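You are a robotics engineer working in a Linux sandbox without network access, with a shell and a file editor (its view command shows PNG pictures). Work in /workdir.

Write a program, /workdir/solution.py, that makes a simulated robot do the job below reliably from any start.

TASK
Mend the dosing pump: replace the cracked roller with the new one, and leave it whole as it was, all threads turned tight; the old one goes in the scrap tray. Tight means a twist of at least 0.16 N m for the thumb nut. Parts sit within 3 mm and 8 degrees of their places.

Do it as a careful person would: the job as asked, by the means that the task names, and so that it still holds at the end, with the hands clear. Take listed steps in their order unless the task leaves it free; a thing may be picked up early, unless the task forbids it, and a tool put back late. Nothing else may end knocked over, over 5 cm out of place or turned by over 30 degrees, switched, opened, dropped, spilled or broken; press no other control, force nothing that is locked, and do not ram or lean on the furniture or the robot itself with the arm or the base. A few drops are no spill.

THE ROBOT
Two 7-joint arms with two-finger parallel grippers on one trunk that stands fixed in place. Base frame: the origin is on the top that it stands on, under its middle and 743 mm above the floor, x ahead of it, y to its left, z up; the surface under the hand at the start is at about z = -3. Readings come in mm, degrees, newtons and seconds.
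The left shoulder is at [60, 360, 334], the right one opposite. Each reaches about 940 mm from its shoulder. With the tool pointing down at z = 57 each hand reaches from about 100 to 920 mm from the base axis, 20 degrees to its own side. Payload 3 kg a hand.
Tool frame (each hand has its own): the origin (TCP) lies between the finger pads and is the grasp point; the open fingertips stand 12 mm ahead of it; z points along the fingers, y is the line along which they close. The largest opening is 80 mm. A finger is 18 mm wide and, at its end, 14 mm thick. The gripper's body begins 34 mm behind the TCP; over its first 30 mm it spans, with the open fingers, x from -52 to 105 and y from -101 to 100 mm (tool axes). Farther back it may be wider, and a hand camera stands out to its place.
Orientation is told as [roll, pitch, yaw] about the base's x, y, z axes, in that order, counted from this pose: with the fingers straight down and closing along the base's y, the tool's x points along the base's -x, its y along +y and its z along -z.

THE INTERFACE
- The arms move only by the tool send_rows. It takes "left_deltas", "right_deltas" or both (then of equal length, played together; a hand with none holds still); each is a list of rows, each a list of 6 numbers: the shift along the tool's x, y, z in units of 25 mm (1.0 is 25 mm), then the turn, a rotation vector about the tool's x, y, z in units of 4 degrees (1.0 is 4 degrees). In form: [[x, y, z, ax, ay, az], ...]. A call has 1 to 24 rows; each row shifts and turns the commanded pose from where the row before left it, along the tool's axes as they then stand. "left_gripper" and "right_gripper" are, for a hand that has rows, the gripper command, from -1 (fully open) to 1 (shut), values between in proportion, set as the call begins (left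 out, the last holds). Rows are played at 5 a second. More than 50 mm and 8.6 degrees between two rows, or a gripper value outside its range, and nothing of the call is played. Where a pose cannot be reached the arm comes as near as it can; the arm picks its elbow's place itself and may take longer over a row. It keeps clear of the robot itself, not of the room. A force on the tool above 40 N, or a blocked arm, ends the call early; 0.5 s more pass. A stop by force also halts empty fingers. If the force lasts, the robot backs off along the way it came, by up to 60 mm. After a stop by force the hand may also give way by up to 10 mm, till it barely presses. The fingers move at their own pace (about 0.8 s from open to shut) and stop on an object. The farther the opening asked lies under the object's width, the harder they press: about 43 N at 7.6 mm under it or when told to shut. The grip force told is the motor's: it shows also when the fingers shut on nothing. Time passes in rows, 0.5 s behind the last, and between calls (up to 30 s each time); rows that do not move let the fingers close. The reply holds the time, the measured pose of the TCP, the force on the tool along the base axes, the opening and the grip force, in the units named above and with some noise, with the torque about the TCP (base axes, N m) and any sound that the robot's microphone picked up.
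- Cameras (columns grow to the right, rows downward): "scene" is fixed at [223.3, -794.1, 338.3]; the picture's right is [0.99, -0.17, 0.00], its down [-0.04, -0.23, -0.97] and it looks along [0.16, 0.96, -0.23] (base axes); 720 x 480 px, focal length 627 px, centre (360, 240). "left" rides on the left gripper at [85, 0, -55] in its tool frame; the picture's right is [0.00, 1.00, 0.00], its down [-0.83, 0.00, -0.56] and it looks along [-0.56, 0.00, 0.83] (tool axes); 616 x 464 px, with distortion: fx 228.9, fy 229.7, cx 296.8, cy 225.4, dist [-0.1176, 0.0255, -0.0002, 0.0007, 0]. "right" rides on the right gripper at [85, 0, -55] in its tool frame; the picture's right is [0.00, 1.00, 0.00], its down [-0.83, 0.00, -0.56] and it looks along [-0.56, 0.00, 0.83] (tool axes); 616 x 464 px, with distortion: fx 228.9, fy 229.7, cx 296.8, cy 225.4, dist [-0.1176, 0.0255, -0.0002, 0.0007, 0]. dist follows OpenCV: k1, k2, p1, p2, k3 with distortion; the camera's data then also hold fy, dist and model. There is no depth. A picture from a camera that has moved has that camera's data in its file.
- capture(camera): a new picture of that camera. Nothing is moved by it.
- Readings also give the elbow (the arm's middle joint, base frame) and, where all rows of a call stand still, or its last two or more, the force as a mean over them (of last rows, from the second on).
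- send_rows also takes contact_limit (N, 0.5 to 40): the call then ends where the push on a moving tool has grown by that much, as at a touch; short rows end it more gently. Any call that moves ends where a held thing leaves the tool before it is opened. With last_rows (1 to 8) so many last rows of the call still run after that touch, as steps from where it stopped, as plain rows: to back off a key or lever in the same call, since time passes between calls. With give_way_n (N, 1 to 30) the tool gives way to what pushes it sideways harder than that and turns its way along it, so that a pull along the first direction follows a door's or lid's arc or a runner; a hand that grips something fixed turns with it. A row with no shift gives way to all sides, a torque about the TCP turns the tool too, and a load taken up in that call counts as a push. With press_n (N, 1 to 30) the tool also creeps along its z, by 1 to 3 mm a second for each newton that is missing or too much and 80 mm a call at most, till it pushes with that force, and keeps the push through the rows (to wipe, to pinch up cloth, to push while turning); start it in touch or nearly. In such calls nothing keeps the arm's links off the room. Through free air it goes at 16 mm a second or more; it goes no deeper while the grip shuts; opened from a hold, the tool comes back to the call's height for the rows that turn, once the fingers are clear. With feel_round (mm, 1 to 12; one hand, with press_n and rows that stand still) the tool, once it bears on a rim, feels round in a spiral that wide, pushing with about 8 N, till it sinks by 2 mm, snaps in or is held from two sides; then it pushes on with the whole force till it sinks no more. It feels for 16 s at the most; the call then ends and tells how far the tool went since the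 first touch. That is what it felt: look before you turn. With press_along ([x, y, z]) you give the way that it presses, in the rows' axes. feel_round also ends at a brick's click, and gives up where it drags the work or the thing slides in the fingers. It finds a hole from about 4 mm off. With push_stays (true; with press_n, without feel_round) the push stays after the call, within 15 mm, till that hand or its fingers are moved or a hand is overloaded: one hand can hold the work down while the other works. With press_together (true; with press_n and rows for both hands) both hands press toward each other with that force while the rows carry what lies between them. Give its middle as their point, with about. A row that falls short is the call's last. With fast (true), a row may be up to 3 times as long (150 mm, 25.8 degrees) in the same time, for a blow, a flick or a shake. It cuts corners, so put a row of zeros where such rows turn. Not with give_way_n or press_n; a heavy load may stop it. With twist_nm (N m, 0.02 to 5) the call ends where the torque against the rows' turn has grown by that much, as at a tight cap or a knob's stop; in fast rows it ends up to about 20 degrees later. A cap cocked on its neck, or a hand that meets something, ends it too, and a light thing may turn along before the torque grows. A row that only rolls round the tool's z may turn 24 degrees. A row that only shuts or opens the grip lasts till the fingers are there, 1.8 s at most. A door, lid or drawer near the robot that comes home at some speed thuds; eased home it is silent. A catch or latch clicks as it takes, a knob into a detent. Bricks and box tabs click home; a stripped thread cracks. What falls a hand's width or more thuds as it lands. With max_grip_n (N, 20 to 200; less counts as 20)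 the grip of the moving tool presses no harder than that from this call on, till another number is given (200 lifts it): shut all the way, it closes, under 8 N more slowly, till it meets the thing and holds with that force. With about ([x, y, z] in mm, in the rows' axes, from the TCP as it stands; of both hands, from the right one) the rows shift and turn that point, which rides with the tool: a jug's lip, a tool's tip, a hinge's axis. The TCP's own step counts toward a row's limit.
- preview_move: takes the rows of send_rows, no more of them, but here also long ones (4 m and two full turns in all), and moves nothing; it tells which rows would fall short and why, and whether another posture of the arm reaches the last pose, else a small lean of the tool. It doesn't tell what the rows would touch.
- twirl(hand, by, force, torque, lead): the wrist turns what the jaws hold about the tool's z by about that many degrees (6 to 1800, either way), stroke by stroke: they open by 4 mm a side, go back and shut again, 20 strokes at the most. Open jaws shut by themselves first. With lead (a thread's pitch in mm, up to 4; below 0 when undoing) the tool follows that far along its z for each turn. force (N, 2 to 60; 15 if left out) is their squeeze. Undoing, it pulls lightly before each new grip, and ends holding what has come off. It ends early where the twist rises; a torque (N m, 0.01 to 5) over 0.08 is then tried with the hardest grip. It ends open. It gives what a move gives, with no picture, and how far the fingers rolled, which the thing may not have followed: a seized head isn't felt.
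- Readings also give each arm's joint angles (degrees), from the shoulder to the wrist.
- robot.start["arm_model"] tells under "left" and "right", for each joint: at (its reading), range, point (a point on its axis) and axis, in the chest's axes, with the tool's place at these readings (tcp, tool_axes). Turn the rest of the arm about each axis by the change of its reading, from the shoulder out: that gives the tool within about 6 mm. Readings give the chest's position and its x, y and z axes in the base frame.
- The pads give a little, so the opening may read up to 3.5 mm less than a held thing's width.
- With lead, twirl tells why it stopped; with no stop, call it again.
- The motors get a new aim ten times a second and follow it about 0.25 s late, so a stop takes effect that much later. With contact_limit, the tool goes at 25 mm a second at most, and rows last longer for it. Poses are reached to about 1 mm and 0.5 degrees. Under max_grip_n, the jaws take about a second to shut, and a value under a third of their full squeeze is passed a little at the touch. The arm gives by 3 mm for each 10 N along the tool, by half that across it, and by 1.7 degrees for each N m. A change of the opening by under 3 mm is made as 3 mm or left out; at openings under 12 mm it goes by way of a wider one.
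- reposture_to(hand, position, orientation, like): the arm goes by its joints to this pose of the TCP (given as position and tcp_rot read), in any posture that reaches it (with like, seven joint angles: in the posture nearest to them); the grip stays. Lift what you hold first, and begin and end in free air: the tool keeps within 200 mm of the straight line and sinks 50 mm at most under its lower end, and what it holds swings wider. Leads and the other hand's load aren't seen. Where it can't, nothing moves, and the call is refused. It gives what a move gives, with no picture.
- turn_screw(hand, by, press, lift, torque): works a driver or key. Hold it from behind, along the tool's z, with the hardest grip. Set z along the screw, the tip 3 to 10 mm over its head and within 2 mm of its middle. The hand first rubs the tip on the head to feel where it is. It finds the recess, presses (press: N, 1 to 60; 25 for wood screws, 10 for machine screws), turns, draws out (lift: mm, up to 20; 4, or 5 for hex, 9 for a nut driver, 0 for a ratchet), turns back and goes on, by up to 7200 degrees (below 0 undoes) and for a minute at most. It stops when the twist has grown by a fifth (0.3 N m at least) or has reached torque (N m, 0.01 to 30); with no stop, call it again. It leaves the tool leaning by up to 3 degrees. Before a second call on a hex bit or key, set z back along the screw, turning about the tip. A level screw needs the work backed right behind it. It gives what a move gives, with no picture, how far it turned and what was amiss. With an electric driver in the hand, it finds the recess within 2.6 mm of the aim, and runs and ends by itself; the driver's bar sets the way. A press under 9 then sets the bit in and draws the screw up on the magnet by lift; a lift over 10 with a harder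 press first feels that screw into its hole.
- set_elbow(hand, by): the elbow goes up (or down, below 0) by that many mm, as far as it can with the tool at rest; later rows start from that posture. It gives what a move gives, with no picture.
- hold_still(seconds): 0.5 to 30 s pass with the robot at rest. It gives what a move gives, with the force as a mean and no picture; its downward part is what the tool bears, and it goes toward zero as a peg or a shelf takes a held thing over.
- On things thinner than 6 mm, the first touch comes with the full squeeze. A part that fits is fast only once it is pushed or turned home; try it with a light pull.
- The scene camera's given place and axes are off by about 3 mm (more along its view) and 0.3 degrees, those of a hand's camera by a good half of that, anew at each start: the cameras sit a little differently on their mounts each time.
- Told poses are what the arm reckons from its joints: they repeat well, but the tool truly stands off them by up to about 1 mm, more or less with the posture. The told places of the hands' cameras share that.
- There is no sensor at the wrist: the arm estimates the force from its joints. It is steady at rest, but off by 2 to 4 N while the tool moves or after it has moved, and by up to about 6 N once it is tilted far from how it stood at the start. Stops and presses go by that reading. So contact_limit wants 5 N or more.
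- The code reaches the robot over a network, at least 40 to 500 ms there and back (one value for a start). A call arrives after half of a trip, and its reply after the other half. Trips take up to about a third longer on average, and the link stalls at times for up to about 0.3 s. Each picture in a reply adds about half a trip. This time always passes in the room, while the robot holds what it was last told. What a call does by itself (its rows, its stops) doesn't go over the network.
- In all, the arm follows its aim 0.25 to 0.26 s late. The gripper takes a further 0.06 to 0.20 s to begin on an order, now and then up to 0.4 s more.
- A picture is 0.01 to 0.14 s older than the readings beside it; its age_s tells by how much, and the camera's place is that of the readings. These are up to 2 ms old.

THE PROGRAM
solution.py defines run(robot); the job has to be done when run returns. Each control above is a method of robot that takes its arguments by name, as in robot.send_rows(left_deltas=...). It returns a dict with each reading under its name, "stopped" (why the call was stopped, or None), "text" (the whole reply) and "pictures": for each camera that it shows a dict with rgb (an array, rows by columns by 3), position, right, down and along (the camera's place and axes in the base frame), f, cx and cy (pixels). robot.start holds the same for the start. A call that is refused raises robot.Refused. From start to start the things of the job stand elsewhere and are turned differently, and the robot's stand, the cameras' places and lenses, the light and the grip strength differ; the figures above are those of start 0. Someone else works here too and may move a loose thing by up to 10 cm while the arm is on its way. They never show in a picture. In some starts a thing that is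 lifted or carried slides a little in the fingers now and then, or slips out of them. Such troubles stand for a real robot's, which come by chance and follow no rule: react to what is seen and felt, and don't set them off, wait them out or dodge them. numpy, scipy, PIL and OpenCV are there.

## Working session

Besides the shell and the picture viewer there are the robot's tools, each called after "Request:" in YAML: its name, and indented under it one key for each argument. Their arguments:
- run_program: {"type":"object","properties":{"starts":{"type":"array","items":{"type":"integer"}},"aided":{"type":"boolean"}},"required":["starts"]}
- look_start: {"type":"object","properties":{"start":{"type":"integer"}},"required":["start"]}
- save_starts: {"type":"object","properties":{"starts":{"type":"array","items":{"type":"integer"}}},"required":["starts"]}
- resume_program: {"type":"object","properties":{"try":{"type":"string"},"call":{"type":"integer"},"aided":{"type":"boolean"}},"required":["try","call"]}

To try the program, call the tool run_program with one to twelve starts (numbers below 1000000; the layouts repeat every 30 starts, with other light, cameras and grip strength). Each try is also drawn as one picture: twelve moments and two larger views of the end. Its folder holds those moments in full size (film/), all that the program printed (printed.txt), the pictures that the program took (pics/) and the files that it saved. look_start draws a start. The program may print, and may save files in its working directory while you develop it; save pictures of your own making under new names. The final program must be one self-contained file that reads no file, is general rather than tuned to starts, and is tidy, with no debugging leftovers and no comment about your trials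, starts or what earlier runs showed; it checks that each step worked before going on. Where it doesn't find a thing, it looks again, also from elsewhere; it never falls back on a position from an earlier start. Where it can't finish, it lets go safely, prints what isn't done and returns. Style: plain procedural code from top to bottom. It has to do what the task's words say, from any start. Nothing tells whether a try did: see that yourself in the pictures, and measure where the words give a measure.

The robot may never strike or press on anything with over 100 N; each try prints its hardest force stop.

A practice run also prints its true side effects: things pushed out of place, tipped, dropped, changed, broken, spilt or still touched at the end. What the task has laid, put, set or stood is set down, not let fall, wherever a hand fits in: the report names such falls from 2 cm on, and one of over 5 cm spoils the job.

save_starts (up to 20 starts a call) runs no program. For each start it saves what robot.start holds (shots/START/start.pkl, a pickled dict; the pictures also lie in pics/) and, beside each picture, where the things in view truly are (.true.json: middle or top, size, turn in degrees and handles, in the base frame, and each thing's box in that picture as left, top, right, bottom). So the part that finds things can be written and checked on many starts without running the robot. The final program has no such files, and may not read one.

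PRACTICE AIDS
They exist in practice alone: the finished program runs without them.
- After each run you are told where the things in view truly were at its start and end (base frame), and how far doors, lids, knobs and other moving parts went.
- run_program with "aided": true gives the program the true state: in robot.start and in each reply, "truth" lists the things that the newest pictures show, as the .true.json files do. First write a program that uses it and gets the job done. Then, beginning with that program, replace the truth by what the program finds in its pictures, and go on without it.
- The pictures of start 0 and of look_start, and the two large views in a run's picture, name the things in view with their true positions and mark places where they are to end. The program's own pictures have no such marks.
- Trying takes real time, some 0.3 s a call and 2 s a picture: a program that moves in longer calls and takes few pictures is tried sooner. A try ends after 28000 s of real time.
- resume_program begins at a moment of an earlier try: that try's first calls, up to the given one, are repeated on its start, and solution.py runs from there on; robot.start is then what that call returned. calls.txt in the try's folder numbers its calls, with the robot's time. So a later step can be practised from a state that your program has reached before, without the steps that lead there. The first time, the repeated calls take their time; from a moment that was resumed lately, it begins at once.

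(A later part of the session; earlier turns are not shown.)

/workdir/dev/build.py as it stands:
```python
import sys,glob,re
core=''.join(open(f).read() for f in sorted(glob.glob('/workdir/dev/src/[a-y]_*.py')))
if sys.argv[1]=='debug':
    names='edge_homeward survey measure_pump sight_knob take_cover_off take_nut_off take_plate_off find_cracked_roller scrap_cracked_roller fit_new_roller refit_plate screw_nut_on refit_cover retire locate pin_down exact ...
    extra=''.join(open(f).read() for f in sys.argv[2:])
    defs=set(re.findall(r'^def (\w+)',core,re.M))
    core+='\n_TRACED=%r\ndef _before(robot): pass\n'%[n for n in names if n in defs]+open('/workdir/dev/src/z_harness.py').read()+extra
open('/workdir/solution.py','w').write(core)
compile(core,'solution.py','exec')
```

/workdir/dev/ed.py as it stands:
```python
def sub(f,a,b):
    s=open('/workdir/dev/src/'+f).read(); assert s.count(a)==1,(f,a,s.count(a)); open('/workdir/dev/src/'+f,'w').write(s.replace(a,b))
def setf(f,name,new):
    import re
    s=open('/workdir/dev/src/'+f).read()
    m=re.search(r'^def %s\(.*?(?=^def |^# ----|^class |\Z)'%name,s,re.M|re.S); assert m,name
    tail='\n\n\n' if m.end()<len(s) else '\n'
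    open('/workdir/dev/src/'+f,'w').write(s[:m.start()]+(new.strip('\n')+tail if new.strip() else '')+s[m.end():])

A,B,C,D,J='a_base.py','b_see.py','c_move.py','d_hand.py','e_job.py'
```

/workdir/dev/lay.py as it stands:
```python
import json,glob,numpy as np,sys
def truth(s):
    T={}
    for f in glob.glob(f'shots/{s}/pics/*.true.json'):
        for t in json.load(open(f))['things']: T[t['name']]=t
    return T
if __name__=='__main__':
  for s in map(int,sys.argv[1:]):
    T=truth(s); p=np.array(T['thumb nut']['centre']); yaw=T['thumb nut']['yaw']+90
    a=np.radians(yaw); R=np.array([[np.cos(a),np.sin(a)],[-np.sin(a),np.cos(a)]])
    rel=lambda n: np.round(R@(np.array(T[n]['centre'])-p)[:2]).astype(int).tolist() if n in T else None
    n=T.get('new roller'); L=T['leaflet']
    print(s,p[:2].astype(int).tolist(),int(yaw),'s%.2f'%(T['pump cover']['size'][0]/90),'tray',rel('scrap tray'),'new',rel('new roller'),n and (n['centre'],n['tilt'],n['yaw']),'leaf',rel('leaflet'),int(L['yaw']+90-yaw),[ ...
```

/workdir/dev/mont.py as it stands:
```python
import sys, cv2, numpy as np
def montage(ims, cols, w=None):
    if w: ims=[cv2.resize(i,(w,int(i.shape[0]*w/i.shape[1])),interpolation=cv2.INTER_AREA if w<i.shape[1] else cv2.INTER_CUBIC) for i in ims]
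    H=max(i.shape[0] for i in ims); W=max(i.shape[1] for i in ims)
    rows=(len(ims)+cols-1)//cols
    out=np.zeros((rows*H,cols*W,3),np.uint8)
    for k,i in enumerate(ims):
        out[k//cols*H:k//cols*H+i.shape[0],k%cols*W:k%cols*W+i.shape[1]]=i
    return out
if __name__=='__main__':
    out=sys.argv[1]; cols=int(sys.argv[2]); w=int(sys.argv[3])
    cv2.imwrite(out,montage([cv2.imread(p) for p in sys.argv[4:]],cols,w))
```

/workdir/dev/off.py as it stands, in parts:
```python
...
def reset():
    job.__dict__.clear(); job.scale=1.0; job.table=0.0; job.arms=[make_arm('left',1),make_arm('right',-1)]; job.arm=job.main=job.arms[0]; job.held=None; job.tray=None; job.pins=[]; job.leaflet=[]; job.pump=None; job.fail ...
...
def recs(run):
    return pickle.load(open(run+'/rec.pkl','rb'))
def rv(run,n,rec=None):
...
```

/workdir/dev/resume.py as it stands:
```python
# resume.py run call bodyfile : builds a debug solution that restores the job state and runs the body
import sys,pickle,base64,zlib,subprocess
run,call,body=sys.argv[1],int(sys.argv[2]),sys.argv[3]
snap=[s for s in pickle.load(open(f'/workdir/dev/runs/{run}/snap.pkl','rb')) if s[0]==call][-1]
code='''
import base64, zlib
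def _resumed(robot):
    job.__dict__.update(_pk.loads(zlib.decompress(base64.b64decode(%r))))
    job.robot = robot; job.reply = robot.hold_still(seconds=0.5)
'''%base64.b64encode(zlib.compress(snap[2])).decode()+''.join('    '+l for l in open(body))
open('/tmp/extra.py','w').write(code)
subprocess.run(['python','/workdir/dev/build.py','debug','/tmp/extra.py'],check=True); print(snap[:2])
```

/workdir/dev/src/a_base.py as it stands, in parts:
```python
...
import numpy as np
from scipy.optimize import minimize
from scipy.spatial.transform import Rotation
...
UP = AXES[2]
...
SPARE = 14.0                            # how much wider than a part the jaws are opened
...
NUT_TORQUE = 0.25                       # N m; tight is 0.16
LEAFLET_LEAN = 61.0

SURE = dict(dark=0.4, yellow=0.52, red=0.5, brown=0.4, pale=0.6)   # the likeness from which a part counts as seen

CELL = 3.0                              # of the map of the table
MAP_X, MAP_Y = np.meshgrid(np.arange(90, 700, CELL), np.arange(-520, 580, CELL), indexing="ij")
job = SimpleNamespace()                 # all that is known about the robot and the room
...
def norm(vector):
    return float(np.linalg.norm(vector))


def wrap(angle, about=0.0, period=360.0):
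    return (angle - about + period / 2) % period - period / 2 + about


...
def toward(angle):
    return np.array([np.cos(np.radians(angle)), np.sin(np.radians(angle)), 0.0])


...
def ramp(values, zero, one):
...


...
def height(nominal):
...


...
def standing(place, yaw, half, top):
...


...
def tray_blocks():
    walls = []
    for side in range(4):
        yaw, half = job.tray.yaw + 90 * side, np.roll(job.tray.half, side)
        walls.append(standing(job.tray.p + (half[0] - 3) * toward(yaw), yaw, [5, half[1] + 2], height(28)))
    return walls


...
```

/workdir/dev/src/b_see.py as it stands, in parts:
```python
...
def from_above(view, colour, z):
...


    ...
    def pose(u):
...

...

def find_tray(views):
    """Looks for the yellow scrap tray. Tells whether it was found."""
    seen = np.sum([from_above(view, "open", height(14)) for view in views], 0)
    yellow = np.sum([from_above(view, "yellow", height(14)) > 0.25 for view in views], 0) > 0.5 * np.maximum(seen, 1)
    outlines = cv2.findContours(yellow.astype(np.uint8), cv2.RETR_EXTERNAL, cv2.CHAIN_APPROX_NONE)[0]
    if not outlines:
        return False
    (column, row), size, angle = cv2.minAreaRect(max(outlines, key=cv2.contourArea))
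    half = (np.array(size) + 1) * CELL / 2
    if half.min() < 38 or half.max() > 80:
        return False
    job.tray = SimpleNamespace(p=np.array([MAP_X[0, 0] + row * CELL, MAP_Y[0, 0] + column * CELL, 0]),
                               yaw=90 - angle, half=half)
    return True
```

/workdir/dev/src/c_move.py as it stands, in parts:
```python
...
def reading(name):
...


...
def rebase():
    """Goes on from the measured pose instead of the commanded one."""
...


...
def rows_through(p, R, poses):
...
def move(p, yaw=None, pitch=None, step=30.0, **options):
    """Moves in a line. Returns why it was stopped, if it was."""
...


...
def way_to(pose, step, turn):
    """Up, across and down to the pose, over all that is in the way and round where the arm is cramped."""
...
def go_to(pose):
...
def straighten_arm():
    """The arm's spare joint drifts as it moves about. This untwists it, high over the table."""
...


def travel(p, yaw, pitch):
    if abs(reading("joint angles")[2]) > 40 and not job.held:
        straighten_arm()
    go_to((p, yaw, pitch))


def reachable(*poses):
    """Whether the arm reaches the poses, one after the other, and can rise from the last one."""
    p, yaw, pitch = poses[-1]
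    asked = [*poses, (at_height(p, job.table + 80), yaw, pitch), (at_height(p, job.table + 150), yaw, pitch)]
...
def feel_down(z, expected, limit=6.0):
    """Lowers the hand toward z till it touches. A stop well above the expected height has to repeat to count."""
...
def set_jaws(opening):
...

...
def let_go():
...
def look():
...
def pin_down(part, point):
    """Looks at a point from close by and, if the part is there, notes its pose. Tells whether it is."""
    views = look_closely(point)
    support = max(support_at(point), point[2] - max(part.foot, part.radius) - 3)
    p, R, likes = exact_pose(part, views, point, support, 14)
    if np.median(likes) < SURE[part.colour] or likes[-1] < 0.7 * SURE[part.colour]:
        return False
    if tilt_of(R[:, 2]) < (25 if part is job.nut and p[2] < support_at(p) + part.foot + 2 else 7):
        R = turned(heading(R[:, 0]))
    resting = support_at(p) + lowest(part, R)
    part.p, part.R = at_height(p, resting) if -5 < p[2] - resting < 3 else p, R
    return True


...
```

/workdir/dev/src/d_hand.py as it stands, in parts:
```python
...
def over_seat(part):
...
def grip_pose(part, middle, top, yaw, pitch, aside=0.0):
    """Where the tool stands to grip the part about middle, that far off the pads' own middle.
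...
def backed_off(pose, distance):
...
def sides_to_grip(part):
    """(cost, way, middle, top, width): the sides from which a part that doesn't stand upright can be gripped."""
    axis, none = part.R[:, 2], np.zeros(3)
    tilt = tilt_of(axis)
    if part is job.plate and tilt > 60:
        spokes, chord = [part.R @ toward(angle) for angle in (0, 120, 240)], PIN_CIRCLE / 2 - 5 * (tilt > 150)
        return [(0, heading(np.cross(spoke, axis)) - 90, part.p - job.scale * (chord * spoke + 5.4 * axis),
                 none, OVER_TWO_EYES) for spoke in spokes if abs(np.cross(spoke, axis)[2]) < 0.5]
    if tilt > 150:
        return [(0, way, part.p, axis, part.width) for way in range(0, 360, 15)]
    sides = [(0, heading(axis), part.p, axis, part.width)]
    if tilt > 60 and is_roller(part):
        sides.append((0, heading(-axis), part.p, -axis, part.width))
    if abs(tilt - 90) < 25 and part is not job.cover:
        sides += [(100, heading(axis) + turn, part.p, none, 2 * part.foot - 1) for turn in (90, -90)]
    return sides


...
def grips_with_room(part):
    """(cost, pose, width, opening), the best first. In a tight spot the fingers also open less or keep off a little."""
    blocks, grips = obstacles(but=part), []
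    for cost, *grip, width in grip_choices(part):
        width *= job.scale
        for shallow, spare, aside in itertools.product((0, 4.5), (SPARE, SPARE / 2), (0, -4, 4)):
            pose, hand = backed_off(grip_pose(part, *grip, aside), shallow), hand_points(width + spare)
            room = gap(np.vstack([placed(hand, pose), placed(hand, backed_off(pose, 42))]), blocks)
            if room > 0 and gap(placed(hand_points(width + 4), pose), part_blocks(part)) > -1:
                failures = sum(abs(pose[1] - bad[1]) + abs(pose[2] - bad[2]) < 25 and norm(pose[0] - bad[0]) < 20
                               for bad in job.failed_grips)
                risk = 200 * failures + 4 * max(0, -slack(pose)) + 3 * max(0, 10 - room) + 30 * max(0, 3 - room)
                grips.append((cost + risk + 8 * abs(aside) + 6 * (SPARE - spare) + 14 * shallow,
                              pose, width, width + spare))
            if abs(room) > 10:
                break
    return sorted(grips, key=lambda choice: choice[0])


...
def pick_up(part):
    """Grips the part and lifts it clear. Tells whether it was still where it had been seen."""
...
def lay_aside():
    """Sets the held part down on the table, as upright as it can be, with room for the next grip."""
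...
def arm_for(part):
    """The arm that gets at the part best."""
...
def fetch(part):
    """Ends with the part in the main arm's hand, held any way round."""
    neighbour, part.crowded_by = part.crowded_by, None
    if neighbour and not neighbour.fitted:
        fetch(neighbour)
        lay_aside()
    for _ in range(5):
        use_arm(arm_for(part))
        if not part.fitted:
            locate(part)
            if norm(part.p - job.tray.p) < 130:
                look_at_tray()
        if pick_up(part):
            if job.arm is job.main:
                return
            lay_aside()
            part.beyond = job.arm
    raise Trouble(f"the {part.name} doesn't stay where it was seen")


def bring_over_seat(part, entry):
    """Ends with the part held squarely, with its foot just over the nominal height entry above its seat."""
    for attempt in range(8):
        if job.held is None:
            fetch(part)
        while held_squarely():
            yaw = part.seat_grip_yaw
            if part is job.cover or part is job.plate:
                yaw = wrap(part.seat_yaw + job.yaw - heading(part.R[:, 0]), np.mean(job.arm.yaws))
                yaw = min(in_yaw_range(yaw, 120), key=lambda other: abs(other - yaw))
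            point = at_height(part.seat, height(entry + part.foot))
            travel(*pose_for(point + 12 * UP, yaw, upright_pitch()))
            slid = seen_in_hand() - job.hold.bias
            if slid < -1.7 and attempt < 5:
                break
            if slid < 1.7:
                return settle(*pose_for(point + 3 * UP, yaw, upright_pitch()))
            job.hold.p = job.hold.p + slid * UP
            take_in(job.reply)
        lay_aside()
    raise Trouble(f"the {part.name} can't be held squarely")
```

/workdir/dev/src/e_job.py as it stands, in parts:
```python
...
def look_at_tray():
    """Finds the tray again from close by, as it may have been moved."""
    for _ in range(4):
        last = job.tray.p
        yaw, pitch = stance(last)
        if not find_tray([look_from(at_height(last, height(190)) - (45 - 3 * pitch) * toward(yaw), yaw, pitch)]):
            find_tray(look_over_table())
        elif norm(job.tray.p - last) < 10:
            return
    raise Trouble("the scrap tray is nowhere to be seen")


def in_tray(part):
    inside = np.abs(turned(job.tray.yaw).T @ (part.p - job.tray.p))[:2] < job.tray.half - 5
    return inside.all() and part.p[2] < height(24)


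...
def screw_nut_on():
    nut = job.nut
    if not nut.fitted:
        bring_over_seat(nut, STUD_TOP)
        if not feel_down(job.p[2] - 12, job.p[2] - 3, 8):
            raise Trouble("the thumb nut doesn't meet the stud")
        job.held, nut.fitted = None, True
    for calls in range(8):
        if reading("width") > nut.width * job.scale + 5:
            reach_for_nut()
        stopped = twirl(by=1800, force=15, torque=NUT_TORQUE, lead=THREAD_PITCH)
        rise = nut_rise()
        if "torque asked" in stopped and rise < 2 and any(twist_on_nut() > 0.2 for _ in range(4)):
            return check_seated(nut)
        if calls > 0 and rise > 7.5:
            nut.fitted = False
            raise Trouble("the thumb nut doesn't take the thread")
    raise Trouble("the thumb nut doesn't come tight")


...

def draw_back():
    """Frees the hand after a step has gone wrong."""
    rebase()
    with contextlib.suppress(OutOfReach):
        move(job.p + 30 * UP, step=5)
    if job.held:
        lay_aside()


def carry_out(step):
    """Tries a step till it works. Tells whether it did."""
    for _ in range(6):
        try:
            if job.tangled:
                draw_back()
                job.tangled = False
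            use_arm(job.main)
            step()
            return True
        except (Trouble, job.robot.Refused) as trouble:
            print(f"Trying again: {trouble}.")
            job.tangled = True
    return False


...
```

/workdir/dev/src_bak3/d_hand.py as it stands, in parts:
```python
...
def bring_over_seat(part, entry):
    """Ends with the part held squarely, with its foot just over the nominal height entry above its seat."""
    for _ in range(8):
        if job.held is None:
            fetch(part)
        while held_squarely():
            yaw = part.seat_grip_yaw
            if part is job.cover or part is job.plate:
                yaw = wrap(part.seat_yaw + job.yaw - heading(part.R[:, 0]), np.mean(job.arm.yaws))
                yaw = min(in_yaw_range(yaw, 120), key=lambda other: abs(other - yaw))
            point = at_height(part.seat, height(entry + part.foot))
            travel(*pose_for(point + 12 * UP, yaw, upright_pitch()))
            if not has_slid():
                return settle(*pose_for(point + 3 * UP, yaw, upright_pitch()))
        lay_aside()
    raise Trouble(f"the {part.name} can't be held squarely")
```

```bash
cd /workdir/dev && cat > /tmp/p3.py <<'EOF'
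exec(open('ed.py').read())
setf(B,'find_tray','''
def find_tray(views):
    """Looks for the rim of the yellow scrap tray, leaving out what lies beside it. Tells whether it was found."""
    rim = job.table + TRAY_HEIGHT
    seen = np.sum([from_above(view, "open", rim) for view in views], 0)
    yellow = np.sum([from_above(view, "yellow", rim) > 0.25 for view in views], 0) > 0.5 * np.maximum(seen, 1)
    broad = cv2.morphologyEx(binary_fill_holes(yellow).astype(np.uint8), cv2.MORPH_OPEN,
                             cv2.getStructuringElement(cv2.MORPH_ELLIPSE, (17, 17)))
    outlines = cv2.findContours(broad, cv2.RETR_EXTERNAL, cv2.CHAIN_APPROX_NONE)[0]
    if not outlines:
        return False
    (column, row), size, angle = cv2.minAreaRect(max(outlines, key=cv2.contourArea))
    half = np.array(size) * CELL / 2
    if half.min() < 35 or half.max() > 75:
        return False
    job.tray = SimpleNamespace(p=np.array([MAP_X[0, 0] + row * CELL, MAP_Y[0, 0] + column * CELL, 0]),
                               yaw=90 - angle, half=half)
    return True
''')
sub(A,"from scipy.optimize","from scipy.ndimage import binary_fill_holes\nfrom scipy.optimize")
sub(A,"LEAFLET_LEAN = 61.0\n","LEAFLET_LEAN = 61.0\nTRAY_HEIGHT = 27.0\n")
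sub(A,"""        walls.append(standing(job.tray.p + (half[0] - 3) * toward(yaw), yaw, [5, half[1] + 2], height(28)))
""","""        walls.append(standing(job.tray.p + (half[0] - 2) * toward(yaw), yaw, [5, half[1] + 3], job.table + TRAY_HEIGHT))
""")
sub(J,"< job.tray.half - 5\n    return inside.all() and part.p[2] < height(24)","< job.tray.half - 4\n    return inside.all() and part.p[2] < job.table + TRAY_HEIGHT")
sub(D,"PIN_CIRCLE / 2 - 5 * (tilt > 150)","PIN_CIRCLE / 2 - 2.5 * (tilt > 150)")
sub(C,"if -5 < p[2] - resting < 3 else","if p[2] < resting + 3 else")
sub(D,"        if pick_up(part):\n","        if job.arm is arm_for(part) and pick_up(part):\n")
sub(D,"""    for _ in range(5):
        use_arm""","""    for _ in range(6):
        use_arm""")
sub(D,"""                failures = sum(abs(pose[1] - bad[1]) + abs(pose[2] - bad[2]) < 25 and norm(pose[0] - bad[0]) < 20
                               for bad in job.failed_grips)
""","""                failures = sum(ramp(abs(wrap(pose[1] - yaw, 0, 180)) + abs(pose[2] - pitch), 70, 0)
                               for p, yaw, pitch in job.failed_grips if norm(pose[0] - p) < 20)
""")
sub(D,"point + 3 * UP","point + 6 * UP")
sub(D,"point + 12 * UP","point + 14 * UP")
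sub(J,"feel_down(job.p[2] - 12, job.p[2] - 3, 8)","feel_down(job.p[2] - 15, job.p[2] - 6, 8)")
setf(C,'travel','''
def travel(p, yaw, pitch):
    if abs(reading("joint angles")[2]) > 40 and not job.held:
        straighten_arm()
    go_to((p, yaw, pitch))
    if abs(reading("joint angles")[2]) > 85:
        straighten_arm()
        go_to((p, yaw, pitch))
''')
setf(J,'draw_back','''
def draw_back():
    """Frees the hand after a step has gone wrong."""
    rebase()
    if not job.held and reading("gripper_force") > 3:
        set_jaws(reading("width") + SPARE)
    with contextlib.suppress(OutOfReach):
        if move(job.p + 30 * UP, step=3) and job.held:
            job.held.fitted = over_seat(job.held)
            let_go()
            move(job.p + 30 * UP, step=3)
    if job.held:
        lay_aside()
''')
sub(J,"""    for _ in range(6):
        try:""","""    for _ in range(8):
        try:""")
EOF
python /tmp/p3.py; cat > /tmp/t4.py <<'EOF'
import re
exec(open('/workdir/dev/off.py').read())
from multiprocessing import Pool
def one(d):
    L=open(d+'/log.txt').read().split('\n'); rec=recs(d); out=[]; ns=[]
    for l in L:
        m=re.search(r'\. pic (\d+)',l)
        if m: ns.append(int(m[1]))
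        if '> find_tray' in l:
            reset(); k=l.count('view'); vs=[rv(d,n,rec) for n in ns[-k:]]
            ok=find_tray(vs); t=vs[-1]['truth'].get('scrap tray')
            if not ok: out.append('NO%d'%ns[-1]); continue
            if not t: continue
            out.append('%d:%s y%d h%s'%(k,(job.tray.p[:2]-t['centre'][:2]).round().astype(int).tolist(),round(wrap(job.tray.yaw-t['yaw'],0,90)),(np.sort(job.tray.half)-np.sort(t['size'][:2])/2).round().astype(int).tolist()))
    return d[-11:]+' '+' | '.join(out[:6])
for s in Pool(2).map(one,sorted(glob.glob('/workdir/runs/03[35]_start*'))): print(s)
EOF
python /tmp/t4.py
```

```text
033_start30 4:[3, 4] y0 h[1, 4] | 1:[1, 0] y0 h[0, 0] | 1:[1, 0] y0 h[0, 0]
033_start32 4:[-1, 9] y0 h[0, 4] | 1:[-1, 0] y-1 h[0, 0] | 1:[-1, 0] y-1 h[0, 0] | 1:[0, 0] y0 h[0, 0]
033_start35 4:[0, 11] y0 h[1, 5] | 1:[0, 0] y0 h[0, 0] | 1:[0, -1] y0 h[0, 1]
033_start36 4:[-2, 5] y-1 h[-1, 2] | 1:[1, 0] y0 h[1, 0] | 1:[1, 0] y-1 h[1, 0]
033_start42 4:[-2, 4] y0 h[0, 4] | 1:[1, 0] y0 h[-2, -2] | 1:[1, 0] y0 h[-2, -2]
033_start43 4:[1, 6] y1 h[1, 2] | 1:[1, 1] y0 h[0, -1] | 1:[1, 0] y0 h[0, -1]
033_start45 4:[0, 8] y0 h[0, 3] | 1:[-1, 0] y0 h[0, 0] | 1:[-1, 0] y0 h[0, 0] | 1:[-1, 0] y0 h[0, 0]
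033_start51 4:[-1, 10] y-3 h[0, 6] | 1:[-1, 0] y-3 h[0, 0] | 1:[-1, 0] y-3 h[0, 0]
033_start52 4:[-1, 1] y-1 h[1, 2] | 1:[-1, 1] y2 h[-1, -1] | 1:[-1, 1] y2 h[-1, -1]
033_start53 4:[-2, 12] y2 h[0, 4] | 1:[0, 2] y2 h[-2, -1] | 1:[0, 2] y2 h[-2, -1]
033_start56 4:[2, 8] y0 h[1, 2] | 1:[1, 0] y-1 h[0, 0] | 1:[1, 0] y-1 h[0, 0]
033_start59 4:[2, 10] y-1 h[-1, 2] | 1:[0, 0] y-1 h[-1, -2] | 1:[0, 0] y-1 h[-1, -2] | 1:[1, 2] y2 h[-1, -1]
035_start32 4:[-2, 9] y-1 h[0, 4] | 1:[0, 0] y0 h[0, 0] | 1:[-1, 0] y-1 h[0, 0] | 1:[0, 0] y-1 h[0, 0]
035_start52 4:[-2, 1] y2 h[0, 2] | 1:[-1, 1] y2 h[-1, -1] | 1:[-1, 1] y2 h[-1, -1] | 1:[-1, 1] y2 h[-1, -1] | 1:[-1, 1] y2 h[-1, -1]
035_start56 4:[2, 8] y0 h[0, 2] | 1:[0, 0] y-1 h[0, 0] | 1:[1, 0] y-1 h[0, 0] | 1:[0, 0] y-1 h[0, 0] | 1:[0, 0] y-1 h[0, 0] | 1:[0, 0] y-1 h[0, 0]
035_start59 4:[2, 8] y-1 h[-1, 0] | 1:[1, 1] y2 h[-1, -1] | 1:[0, 0] y-1 h[-1, -2] | 1:[0, 0] y-1 h[-1, -2]
035_start61 4:[0, 4] y0 h[1, 3] | 1:[1, -1] y0 h[1, 0]
035_start63 4:[1, 5] y1 h[1, 4] | 1:[0, 0] y0 h[0, 0] | 1:[0, 0] y0 h[1, 0] | 1:[-1, 0] y1 h[1, 0] | 1:[0, 0] y1 h[0, -2] | 1:[0, 0] y1 h[0, -2]
035_start64 4:[1, 7] y1 h[0, 4] | 1:[1, 0] y1 h[0, -1] | 1:[1, 0] y1 h[0, -1] | 1:[1, 0] y1 h[0, -1] | 1:[1, 0] y1 h[0, -1] | 1:[1, 0] y1 h[0, -1]
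035_start67 4:[4, 11] y-2 h[0, 4] | 1:[2, 1] y-1 h[0, 0] | 1:[2, 1] y-1 h[0, 0] | 1:[2, 0] y-1 h[0, -1] | 1:[3, 0] y-1 h[-2, -1] | 1:[2, 0] y-1 h[0, -1]
```

```bash
cd /workdir/dev && python - <<'EOF'
exec(open('ed.py').read())
sub(J,"elif norm(job.tray.p - last) < 10:","elif norm(job.tray.p - last) < 15:")
EOF
python build.py debug
```

```text
(no output)
```

Request:
run_program:
  starts: [100,101,102,103,104,105,106,107,108,109,110,111]
  aided: true

```text
start 100: the program ran to its end; ended at 1019 s after 433 calls; force stops 0; side effects: none; picture: runs/036_start100/film.png
truly, at the start (base frame, mm): new roller middle [263.0, 232.0, 1.0], turned 125.0 degrees; pump roller middle [373.0, -42.0, 52.0], turned -86.0 degrees; pump roller middle [371.0, -11.0, 52.0], turned -86.0 degrees; rotor plate middle [359.0, -28.0, 69.0], turned -86.0 degrees; thumb nut middle [363.0, -27.0, 82.0], turned -86.0 degrees; pump cover middle [363.0, -27.0, 75.0], turned -86.0 degrees; cracked roller middle [345.0, -29.0, 52.0], turned -86.0 degrees; scrap top [381.0, -307.0, -5.0], turned -89.0 degrees; leaflet middle [577.0, -89.0, 132.0], turned -86.0 degrees; scrap tray middle [381.0, -307.0, 5.0], turned -89.0 degrees
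truly, at the end (base frame, mm): new roller middle [346.0, -28.0, 52.0], turned -75.0 degrees; pump roller middle [373.0, -42.0, 52.0], turned -86.0 degrees; pump roller middle [371.0, -11.0, 52.0], turned -86.0 degrees; rotor plate middle [359.0, -28.0, 69.0], turned -86.0 degrees; thumb nut middle [363.0, -27.0, 82.0], turned 97.0 degrees; pump cover middle [363.0, -27.0, 75.0], turned -80.0 degrees; cracked roller middle [381.0, -308.0, 5.0], turned -91.0 degrees; scrap top [381.0, -307.0, -5.0], turned -89.0 degrees; leaflet middle [577.0, -89.0, 132.0], turned -86.0 degrees; scrap tray middle [381.0, -307.0, 5.0], turned -89.0 degrees
Trying again: the cover has slipped out of the fingers.
The pump is mended.
clock 1018.8 cpu 36

start 101: the program ran to its end; ended at 762 s after 365 calls; force stops 1, the hardest at 40 N; side effects: none; picture: runs/036_start101/film.png
truly, at the start (base frame, mm): new roller middle [401.0, 152.0, 8.0], turned 134.0 degrees; pump roller middle [293.0, 80.0, 58.0], turned -92.0 degrees; pump roller middle [293.0, 111.0, 58.0], turned -92.0 degrees; rotor plate middle [280.0, 96.0, 76.0], turned -92.0 degrees; thumb nut middle [284.0, 96.0, 88.0], turned -92.0 degrees; pump cover middle [284.0, 96.0, 82.0], turned -92.0 degrees; cracked roller middle [267.0, 96.0, 58.0], turned -92.0 degrees; scrap top [276.0, -184.0, 2.0], turned -95.0 degrees; leaflet middle [590.0, 23.0, 122.0], turned -77.0 degrees
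truly, at the end (base frame, mm): new roller middle [267.0, 97.0, 58.0], turned 133.0 degrees; pump roller middle [293.0, 80.0, 58.0], turned -92.0 degrees; pump roller middle [293.0, 111.0, 58.0], turned -92.0 degrees; rotor plate middle [280.0, 96.0, 76.0], turned -91.0 degrees; thumb nut middle [284.0, 96.0, 88.0], turned 6.0 degrees; pump cover middle [284.0, 96.0, 82.0], turned -92.0 degrees; cracked roller middle [274.0, -184.0, 12.0], turned -90.0 degrees; scrap top [276.0, -184.0, 2.0], turned -95.0 degrees; leaflet middle [590.0, 23.0, 122.0], turned -77.0 degrees; scrap tray middle [276.0, -184.0, 12.0], turned -95.0 degrees
The pump is mended.
clock 762.3 cpu 26

start 102: the program ran to its end; ended at 870 s after 361 calls; force stops 0; side effects: none; picture: runs/036_start102/film.png
truly, at the start (base frame, mm): new roller middle [147.0, 118.0, 5.0], turned 95.0 degrees; pump roller middle [284.0, 103.0, 56.0], turned -87.0 degrees; pump roller middle [282.0, 134.0, 56.0], turned -87.0 degrees; rotor plate middle [269.0, 117.0, 73.0], turned -87.0 degrees; thumb nut middle [274.0, 118.0, 86.0], turned -87.0 degrees; pump cover middle [274.0, 118.0, 79.0], turned -87.0 degrees; cracked roller middle [256.0, 117.0, 56.0], turned -87.0 degrees; scrap top [290.0, -162.0, -1.0], turned -90.0 degrees; leaflet middle [559.0, 53.0, 127.0], turned -69.0 degrees
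truly, at the end (base frame, mm): new roller middle [256.0, 117.0, 56.0], turned 100.0 degrees; pump roller middle [284.0, 103.0, 56.0], turned -87.0 degrees; pump roller middle [282.0, 134.0, 56.0], turned -87.0 degrees; rotor plate middle [269.0, 118.0, 73.0], turned -87.0 degrees; thumb nut middle [274.0, 118.0, 86.0], turned -11.0 degrees; pump cover middle [274.0, 118.0, 79.0], turned -86.0 degrees; cracked roller middle [288.0, -162.0, 9.0], turned -90.0 degrees; scrap top [290.0, -162.0, -1.0], turned -90.0 degrees; leaflet middle [559.0, 53.0, 127.0], turned -69.0 degrees; scrap tray middle [290.0, -162.0, 8.0], turned -90.0 degrees
The pump is mended.
clock 870.3 cpu 27

start 103: the program ran to its end; ended at 798 s after 364 calls; force stops 0; side effects: none; picture: runs/036_start103/film.png
truly, at the start (base frame, mm): new roller middle [216.0, 103.0, 7.0], turned 57.0 degrees; pump roller middle [366.0, 118.0, 57.0], turned -93.0 degrees; pump roller middle [367.0, 149.0, 57.0], turned -93.0 degrees; rotor plate middle [353.0, 134.0, 75.0], turned -93.0 degrees; thumb nut middle [358.0, 134.0, 88.0], turned -93.0 degrees; pump cover middle [358.0, 134.0, 81.0], turned -93.0 degrees; cracked roller middle [340.0, 135.0, 57.0], turned -93.0 degrees; scrap top [342.0, -146.0, 0.0], turned -96.0 degrees; leaflet middle [696.0, 114.0, 126.0], turned -94.0 degrees
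truly, at the end (base frame, mm): new roller middle [340.0, 135.0, 57.0], turned 24.0 degrees; pump roller middle [366.0, 118.0, 57.0], turned -93.0 degrees; pump roller middle [368.0, 149.0, 57.0], turned -93.0 degrees; rotor plate middle [354.0, 134.0, 75.0], turned -93.0 degrees; thumb nut middle [358.0, 134.0, 88.0], turned -16.0 degrees; pump cover middle [358.0, 134.0, 81.0], turned -93.0 degrees; cracked roller middle [342.0, -146.0, 11.0], turned -90.0 degrees; scrap top [342.0, -146.0, 0.0], turned -96.0 degrees; leaflet middle [696.0, 114.0, 126.0], turned -94.0 degrees; scrap tray middle [342.0, -146.0, 10.0], turned -96.0 degrees
The pump is mended.
clock 798.3 cpu 26

start 104: the program ran to its end; ended at 809 s after 394 calls; force stops 0; side effects: none; picture: runs/036_start104/film.png
truly, at the start (base frame, mm): new roller middle [363.0, 312.0, 7.0], turned -153.0 degrees; pump roller middle [350.0, -18.0, 61.0], turned -96.0 degrees; pump roller middle [354.0, 14.0, 61.0], turned -96.0 degrees; rotor plate middle [338.0, 0.0, 80.0], turned -96.0 degrees; thumb nut middle [343.0, -1.0, 93.0], turned -96.0 degrees; pump cover middle [343.0, -1.0, 86.0], turned -96.0 degrees; cracked roller middle [324.0, 1.0, 61.0], turned -96.0 degrees; leaflet middle [568.0, 26.0, 130.0], turned -113.0 degrees; scrap tray middle [312.0, -279.0, 10.0], turned -99.0 degrees
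truly, at the end (base frame, mm): new roller middle [324.0, 1.0, 61.0], turned -173.0 degrees; pump roller middle [350.0, -18.0, 61.0], turned -96.0 degrees; pump roller middle [354.0, 14.0, 61.0], turned -96.0 degrees; rotor plate middle [339.0, -1.0, 80.0], turned -96.0 degrees; thumb nut middle [343.0, -1.0, 93.0], turned 14.0 degrees; pump cover middle [343.0, -1.0, 86.0], turned -96.0 degrees; cracked roller middle [311.0, -279.0, 11.0], turned -90.0 degrees; scrap top [312.0, -279.0, 0.0], turned -99.0 degrees; leaflet middle [568.0, 26.0, 130.0], turned -113.0 degrees; scrap tray middle [312.0, -279.0, 10.0], turned -99.0 degrees
The pump is mended.
clock 808.7 cpu 29

start 105: the program ran to its end; ended at 919 s after 468 calls; force stops 0; side effects: none; picture: runs/036_start105/film.png
truly, at the start (base frame, mm): new roller middle [267.0, -36.0, 7.0], turned 20.0 degrees; pump roller middle [326.0, 42.0, 58.0], turned -93.0 degrees; pump roller middle [327.0, 75.0, 58.0], turned -93.0 degrees; rotor plate middle [312.0, 59.0, 77.0], turned -93.0 degrees; thumb nut middle [317.0, 59.0, 91.0], turned -93.0 degrees; pump cover middle [317.0, 59.0, 83.0], turned -93.0 degrees; cracked roller middle [298.0, 60.0, 58.0], turned -93.0 degrees; scrap top [305.0, -221.0, -2.0], turned -96.0 degrees; leaflet middle [582.0, 125.0, 137.0], turned -82.0 degrees; scrap tray middle [305.0, -221.0, 7.0], turned -96.0 degrees
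truly, at the end (base frame, mm): new roller middle [299.0, 60.0, 58.0], turned 108.0 degrees; pump roller middle [326.0, 42.0, 58.0], turned -92.0 degrees; pump roller middle [327.0, 75.0, 58.0], turned -92.0 degrees; rotor plate middle [313.0, 59.0, 77.0], turned -93.0 degrees; thumb nut middle [317.0, 59.0, 91.0], turned 122.0 degrees; pump cover middle [317.0, 59.0, 83.0], turned -93.0 degrees; cracked roller middle [304.0, -220.0, 9.0], turned -90.0 degrees; scrap top [305.0, -221.0, -2.0], turned -96.0 degrees; leaflet middle [582.0, 125.0, 137.0], turned -82.0 degrees; scrap tray middle [305.0, -221.0, 7.0], turned -96.0 degrees
The pump is mended.
clock 918.8 cpu 31

start 106: the program ran to its end; ended at 842 s after 408 calls; force stops 0; side effects: none; picture: runs/036_start106/film.png
truly, at the start (base frame, mm): new roller middle [214.0, 145.0, 10.0], turned -96.0 degrees; pump roller middle [317.0, -2.0, 63.0], turned -94.0 degrees; rotor plate middle [302.0, -18.0, 82.0], turned -94.0 degrees; thumb nut middle [306.0, -18.0, 95.0], turned -94.0 degrees; pump cover middle [306.0, -18.0, 88.0], turned -94.0 degrees; cracked roller middle [288.0, -17.0, 63.0], turned -94.0 degrees; scrap top [286.0, -297.0, 4.0], turned -97.0 degrees; leaflet middle [559.0, -160.0, 137.0], turned -106.0 degrees; scrap tray middle [286.0, -297.0, 13.0], turned -97.0 degrees
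truly, at the end (base frame, mm): new roller middle [288.0, -17.0, 63.0], turned 37.0 degrees; pump roller middle [314.0, -35.0, 63.0], turned -94.0 degrees; pump roller middle [317.0, -3.0, 63.0], turned -94.0 degrees; rotor plate middle [302.0, -18.0, 82.0], turned -94.0 degrees; thumb nut middle [306.0, -18.0, 95.0], turned -8.0 degrees; pump cover middle [306.0, -18.0, 88.0], turned -94.0 degrees; cracked roller middle [286.0, -297.0, 14.0], turned -90.0 degrees; scrap top [286.0, -297.0, 4.0], turned -97.0 degrees; leaflet middle [559.0, -160.0, 137.0], turned -106.0 degrees; scrap tray middle [286.0, -297.0, 13.0], turned -97.0 degrees
The pump is mended.
clock 841.5 cpu 31

start 107: the program ran to its end; ended at 836 s after 379 calls; force stops 0; side effects: none; picture: runs/036_start107/film.png
truly, at the start (base frame, mm): new roller middle [265.0, 188.0, 8.0], turned -91.0 degrees; pump roller middle [351.0, 98.0, 60.0], turned -96.0 degrees; pump roller middle [354.0, 130.0, 60.0], turned -96.0 degrees; rotor plate middle [339.0, 115.0, 78.0], turned -96.0 degrees; thumb nut middle [343.0, 115.0, 91.0], turned -96.0 degrees; pump cover middle [343.0, 115.0, 84.0], turned -96.0 degrees; cracked roller middle [325.0, 117.0, 60.0], turned -96.0 degrees; scrap top [313.0, -163.0, 1.0], turned -99.0 degrees; leaflet middle [614.0, 165.0, 127.0], turned -116.0 degrees; scrap tray middle [313.0, -163.0, 11.0], turned -99.0 degrees
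truly, at the end (base frame, mm): new roller middle [326.0, 117.0, 60.0], turned -97.0 degrees; pump roller middle [351.0, 98.0, 60.0], turned -96.0 degrees; pump roller middle [354.0, 130.0, 60.0], turned -96.0 degrees; rotor plate middle [339.0, 115.0, 78.0], turned -96.0 degrees; thumb nut middle [343.0, 115.0, 91.0], turned 98.0 degrees; pump cover middle [343.0, 115.0, 84.0], turned -96.0 degrees; cracked roller middle [312.0, -163.0, 12.0], turned -90.0 degrees; scrap top [313.0, -163.0, 1.0], turned -99.0 degrees; leaflet middle [614.0, 165.0, 127.0], turned -116.0 degrees; scrap tray middle [313.0, -163.0, 11.0], turned -99.0 degrees
The pump is mended.
clock 835.7 cpu 27

start 108: the program ran to its end; ended at 847 s after 369 calls; force stops 0; side effects: none; picture: runs/036_start108/film.png
truly, at the start (base frame, mm): new roller middle [214.0, 258.0, 1.0], turned 30.0 degrees; pump roller middle [262.0, 117.0, 52.0], turned -83.0 degrees; pump roller middle [259.0, 148.0, 52.0], turned -83.0 degrees; rotor plate middle [247.0, 131.0, 70.0], turned -83.0 degrees; thumb nut middle [252.0, 132.0, 83.0], turned -83.0 degrees; pump cover middle [252.0, 132.0, 76.0], turned -83.0 degrees; cracked roller middle [234.0, 130.0, 52.0], turned -83.0 degrees; scrap top [283.0, -147.0, -5.0], turned -86.0 degrees; leaflet middle [475.0, 160.0, 117.0], turned -86.0 degrees
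truly, at the end (base frame, mm): new roller middle [234.0, 130.0, 52.0], turned -96.0 degrees; pump roller middle [262.0, 117.0, 52.0], turned -83.0 degrees; pump roller middle [259.0, 148.0, 52.0], turned -83.0 degrees; rotor plate middle [248.0, 131.0, 70.0], turned -83.0 degrees; thumb nut middle [252.0, 132.0, 83.0], turned 24.0 degrees; pump cover middle [252.0, 132.0, 76.0], turned -83.0 degrees; cracked roller middle [285.0, -147.0, 5.0], turned -93.0 degrees; scrap top [283.0, -147.0, -5.0], turned -86.0 degrees; leaflet middle [475.0, 160.0, 117.0], turned -86.0 degrees; scrap tray middle [283.0, -147.0, 4.0], turned -86.0 degrees
The pump is mended.
clock 846.5 cpu 27

start 109: the program ran to its end; ended at 1018 s after 427 calls; force stops 0; side effects: none; picture: runs/036_start109/film.png
truly, at the start (base frame, mm): new roller middle [287.0, 298.0, 3.0], turned 80.0 degrees; pump roller middle [375.0, -1.0, 57.0], turned -83.0 degrees; rotor plate middle [359.0, 13.0, 76.0], turned -83.0 degrees; thumb nut middle [363.0, 14.0, 89.0], turned -83.0 degrees; pump cover middle [363.0, 14.0, 82.0], turned -83.0 degrees; cracked roller middle [345.0, 12.0, 57.0], turned -83.0 degrees; scrap top [396.0, -264.0, -4.0], turned -86.0 degrees; leaflet middle [613.0, -20.0, 128.0], turned -72.0 degrees; scrap tray middle [396.0, -264.0, 6.0], turned -86.0 degrees
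truly, at the end (base frame, mm): new roller middle [345.0, 11.0, 57.0], turned -102.0 degrees; pump roller middle [375.0, -1.0, 57.0], turned -83.0 degrees; pump roller middle [371.0, 31.0, 57.0], turned -83.0 degrees; rotor plate middle [359.0, 13.0, 76.0], turned -83.0 degrees; thumb nut middle [363.0, 14.0, 89.0], turned 106.0 degrees; pump cover middle [363.0, 14.0, 82.0], turned -83.0 degrees; cracked roller middle [397.0, -264.0, 7.0], turned -90.0 degrees; scrap top [396.0, -264.0, -4.0], turned -86.0 degrees; leaflet middle [613.0, -20.0, 128.0], turned -72.0 degrees; scrap tray middle [396.0, -264.0, 6.0], turned -86.0 degrees
The pump is mended.
clock 1017.7 cpu 37

start 110: the program ran to its end; ended at 890 s after 561 calls; force stops 0; side effects: none; picture: runs/036_start110/film.png
truly, at the start (base frame, mm): new roller middle [325.0, 277.0, 4.0], turned 46.0 degrees; pump roller middle [320.0, 126.0, 54.0], turned -89.0 degrees; pump roller middle [320.0, 157.0, 54.0], turned -89.0 degrees; rotor plate middle [307.0, 141.0, 72.0], turned -89.0 degrees; thumb nut middle [311.0, 141.0, 84.0], turned -89.0 degrees; pump cover middle [311.0, 141.0, 78.0], turned -89.0 degrees; cracked roller middle [294.0, 141.0, 54.0], turned -89.0 degrees; scrap top [316.0, -139.0, -3.0], turned -92.0 degrees; leaflet middle [591.0, 88.0, 137.0], turned -77.0 degrees
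truly, at the end (base frame, mm): new roller middle [294.0, 141.0, 54.0], turned 17.0 degrees; pump roller middle [320.0, 126.0, 54.0], turned -89.0 degrees; pump roller middle [320.0, 157.0, 54.0], turned -89.0 degrees; rotor plate middle [157.0, 276.0, 1.0], turned -155.0 degrees; cracked roller middle [317.0, -138.0, 8.0], turned -90.0 degrees; scrap top [316.0, -139.0, -3.0], turned -92.0 degrees; leaflet middle [591.0, 88.0, 137.0], turned -77.0 degrees
Trying again: there is no room to grip the rotor plate.
Trying again: there is no room to grip the rotor plate.
Trying again: there is no room to grip the rotor plate.
Trying again: there is no room to grip the rotor plate.
Trying again: there is no room to grip the rotor plate.
Trying again: there is no room to grip the rotor plate.
Trying again: there is no room to grip the rotor plate.
Trying again: there is no room to grip the rotor plate.
Not done: putting the rotor plate back, screwing the thumb nut tight, putting the cover back.
clock 890.4 cpu 81

start 111: the program ran to its end; ended at 766 s after 351 calls; force stops 0; side effects: none; picture: runs/036_start111/film.png
truly, at the start (base frame, mm): new roller middle [357.0, 271.0, 4.0], turned 7.0 degrees; pump roller middle [345.0, 8.0, 56.0], turned -84.0 degrees; rotor plate middle [332.0, -9.0, 75.0], turned -84.0 degrees; thumb nut middle [337.0, -9.0, 88.0], turned -84.0 degrees; pump cover middle [337.0, -9.0, 81.0], turned -84.0 degrees; cracked roller middle [319.0, -11.0, 56.0], turned -84.0 degrees; scrap top [364.0, -288.0, -3.0], turned -87.0 degrees; leaflet middle [616.0, 0.0, 136.0], turned -94.0 degrees; scrap tray middle [364.0, -288.0, 6.0], turned -87.0 degrees
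truly, at the end (base frame, mm): new roller middle [319.0, -11.0, 56.0], turned 15.0 degrees; pump roller middle [348.0, -24.0, 56.0], turned -84.0 degrees; pump roller middle [345.0, 8.0, 56.0], turned -84.0 degrees; rotor plate middle [333.0, -9.0, 75.0], turned -85.0 degrees; thumb nut middle [337.0, -9.0, 88.0], turned -94.0 degrees; pump cover middle [337.0, -9.0, 81.0], turned -84.0 degrees; cracked roller middle [364.0, -288.0, 8.0], turned -90.0 degrees; scrap top [364.0, -288.0, -3.0], turned -87.0 degrees; leaflet middle [616.0, 0.0, 136.0], turned -94.0 degrees; scrap tray middle [364.0, -288.0, 6.0], turned -87.0 degrees
The pump is mended.
clock 766.0 cpu 25
```

```bash
cd /workdir/dev; grep -n "> set_down\|< pin_down\|still_there [TF]\|preview\|TROUBLE" runs/036_start110/log.txt | cut -c1-230 | head -24; grep -n -B6 -A3 "passed its" runs/036_start101/log.txt | grep -v "refine\|pic" | cut -c1-400; python sumr.py 036 | cut -c1-400
```

```text
94:    > set_down [[191.9, -67.0, 65.3],0.00,1.00] 
150:    > set_down [[192.0, 98.0, 8.1],0.00,0.00] 
185:    > set_down [[206.8, 191.0, 12.5],1.14,0.00] 
229:  > set_down [[317.4, -138.6, 20.7],0.00,0] 
262:    < pin_down True EST cracked roller [318.0, -138.4, 4.6] err [1.0, -0.4, -3.4] truetilt 0
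298:      < pin_down True EST new roller [325.3, 277.3, 4.6] err [0.3, 0.3, 0.6] truetilt 0
313:      < still_there True 
397:      < pin_down True EST rotor plate [207.4, 190.8, 1.3] err [1.4, -0.8, 0.3] truetilt 0
410:      < still_there False 
449:      < pin_down False EST rotor plate [207.4, 190.8, 1.3] err [48.8, -81.6, 0.3] truetilt 0
499:      < pin_down True EST rotor plate [160.0, 271.8, 1.3] err [1.4, -0.6, 0.3] truetilt 0
503:        . preview 7 right hand would fall short: row 3, 4, 5, 6 (row 3: the arm would meet the robot's body; short by 16.0 mm and 0.0 degrees; another
504:        . preview 13 right hand would fall short: row 2, 3, 4, 5, 6, 7, 8, 9, 10, 11, 12, 13 (row 2: the arm would meet the robot's body; short by 3.0 
505:        . preview 10 right hand would fall short: row 2, 3, 4, 5, 6, 7, 8, 9, 10 (row 2: the arm would meet the robot's body; short by 12.0 mm and 18.0
506:        . preview 7 right hand would fall short: row 1, 2, 3, 4, 5, 6, 7 (row 1: the arm would meet the robot's body; short by 23.0 mm and 5.0 degrees
507:        . preview 7 right hand would fall short: row 5, 6, 7 (row 5: the arm would meet the robot's body; short by 14.0 mm and 0.0 degrees; another po
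508:        . preview 13 right hand would fall short: row 2, 3, 4, 5, 6, 7, 8, 9, 10, 11, 12, 13 (row 2: the arm would meet the robot's body; short by 4.0 
509:        . preview 7 right hand would fall short: row 1, 2, 3, 4, 5, 6, 7 (row 1: the arm would meet the robot's body; short by 36.0 mm and 2.0 degrees
510:        . preview 8 right hand would fall short: row 2, 3, 4, 5, 6, 7, 8 (row 2: the arm would meet the robot's body; short by 24.0 mm and 15.0 degree
511:        . preview 10 right hand would fall short: row 2, 3, 4, 5, 6, 7, 8, 9, 10 (row 2: the arm would meet the robot's body; short by 12.0 mm and 17.0
512:        . preview 13 right hand would fall short: row 2, 3, 4, 5, 6, 7, 8, 9, 10, 11, 12, 13 (row 2: the arm would meet the robot's body; short by 5.0 
513:        . preview 8 right hand would fall short: row 2, 3, 4, 5, 6, 7, 8 (row 2: the arm would meet the robot's body; short by 8.0 mm and 8.0 degrees;
514:        . preview 8 right hand would fall short: row 2, 3, 4, 5, 6, 7, 8 (row 2: the arm would meet the robot's body; short by 31.0 mm and 19.0 degree
515:        . preview 8 right hand would fall short: row 2, 3, 4, 5, 6, 7, 8 (row 2: the arm would meet the robot's body; short by 37.0 mm and 23.0 degree
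185-  > lay_aside @134
186-    > set_down [[315.1, 242.2, 16.8],58.55,0.00] 
187-      . 133 333s R send_ 1  [284.9, 95.6, 125.5] [0.0, 0.0, 59.0]  F [0.0, 0.0, 1.0] w 19.2   HOLD rotor plate err [0.0, 1.0, 0.0] tilt 0
188-      . 134 336s R send_ 7  [314.9, 242.4, 124.4] [0.0, 0.1, 59.0]  F [-1.0, -0.0, -2.0] w 19.2   HOLD rotor plate err [0.2, -0.3, -0.1] tilt 0
189-      . 135 337s R send_ 5  [315.6, 242.1, 32.4] [0.0, -0.1, 59.0]  F [-1.0, 1.0, -0.0] w 19.2   HOLD rotor plate err [0.3, 0.4, -0.1] tilt 0
190:      . 136 340s R send_ 13 {'limit': 6.0} [315.3, 242.6, 16.3] [0.0, 0.0, 59.0]  F [-2.0, 0.0, 0.0] w 19.2  ['stopped in row 10 (right hand): the force on the tool passed its limit at 40 N (the readings are from after the stop); the commanded pose is now the measured one'] HOLD rotor plate err [-0.3, 0.4, -0.2] tilt 0
191-      . 137 341s R send_ 1 {'gripper': 0.17} [315.3, 242.5, 16.3] [0.0, 0.0, 59.0]  F [-2.0, -0.0, 0.0] w 33.2   
192-      . 138 342s R send_ 3  [315.1, 242.3, 41.3] [0.0, 0.0, 58.5]  F [-0.0, 1.0, -1.0] w 33.2   
193-> find_cracked_roller @141
036_start100 | The pump is mended. clock 1018.8 cpu 36
  TROUBLE the cover has slipped out of the fingers
  < pin_down False EST cover [418.4, 165.5, 63.8] err [5.4, 18.5, 3.4] truetilt 0
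  > straighten_arm
  > straighten_arm
036_start101 | The pump is mended. clock 762.3 cpu 26
  > straighten_arm
  > straighten_arm
  . 136 340s R send_ 13 {'limit': 6.0} [315.3, 242.6, 16.3] [0.0, 0.0, 59.0]  F [-2.0, 0.0, 0.0] w 19.2  passed its limit at 40 N
036_start102 | The pump is mended. clock 870.3 cpu 27
  > straighten_arm
  > straighten_arm
036_start103 | The pump is mended. clock 798.3 cpu 26
  > straighten_arm
036_start104 | The pump is mended. clock 808.7 cpu 29
  > straighten_arm
036_start105 | The pump is mended. clock 918.8 cpu 31
  > straighten_arm
  > straighten_arm
036_start106 | The pump is mended. clock 841.5 cpu 31
  > straighten_arm
036_start107 | The pump is mended. clock 835.7 cpu 27
  > straighten_arm
036_start108 | The pump is mended. clock 846.5 cpu 27
  > straighten_arm
  > straighten_arm
036_start109 | The pump is mended. clock 1017.7 cpu 37
  < still_there False
  < pin_down False EST new roller [363.7, -115.7, 4.0] err [-81.3, 57.3, 1.0] truetilt 0
  > straighten_arm
036_start110 | Not done: putting the rotor plate back, screwing the thumb nut tight, putting the cover back. clock 890.4 cpu 81
  > straighten_arm
  < still_there False
  < pin_down False EST rotor plate [207.4, 190.8, 1.3] err [48.8, -81.6, 0.3] truetilt 0
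  > straighten_arm
  TROUBLE there is no room to grip the rotor plate
  TROUBLE there is no room to grip the rotor plate
  TROUBLE there is no room to grip the rotor plate
  > straighten_arm
  TROUBLE there is no room to grip the rotor plate
  > straighten_arm
  TROUBLE there is no room to grip the rotor plate
  > straighten_arm
  TROUBLE there is no room to grip the rotor plate
  TROUBLE there is no room to grip the rotor plate
  > straighten_arm
  TROUBLE there is no room to grip the rotor plate
036_start111 | The pump is mended. clock 766.0 cpu 25
  > straighten_arm
  < bring_over_seat None EST thumb nut [338.2, -9.2, 103.1] err [2.2, -0.2, 1.1] truetilt 0
  > straighten_arm
  < bring_over_seat None EST cover [337.8, -9.0, 130.4] err [1.8, -0.0, -0.6] truetilt 0
```

```bash
cd /workdir/dev && sed -n 500,502p runs/036_start110/log.txt | cut -c1-200; cat > /tmp/body.py <<'EOF'
part = job.plate
for pitch in (0, 20, 40, -30):
    out = []
    for yaw in range(-30, 200, 15):
        pose = grip_pose(part, part.p, UP, yaw, pitch)
        way = sum(way_to(backed_off(pose, 100), 70, 25), [])[-18:]
        t = robot.preview_move(right_deltas=rows_through(job.p, job.R, way + [backed_off(pose, 42), pose]))["text"]
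        m = re.search(r"fall short: row ([^(]*)", t)
        rows = [int(x) - len(way) for x in re.findall(r"\d+", m.group(1))] if m else []
        s = re.findall(r"short by ([\d.]+)", t)
        out.append("%d:%s%s" % (yaw, [r for r in rows if r >= 0], s[:1]))
    print(pitch, *out)
print(t)
v = look()
EOF
python resume.py 036_start110 $(grep "> pick_up rotor" runs/036_start110/log.txt | sed -n 3p | sed 's/.*@//') /tmp/body.py
```

```text
    > pick_up rotor plate @270
      . 265 559s R send_ 1 {'gripper': 0.17} [246.5, 269.6, 81.7] [0.1, -0.1, -0.1]  F [-1.0, -0.0, -1.0] w 34.4   
      > choose_grip rotor plate 
(270, 'pick_up')
```

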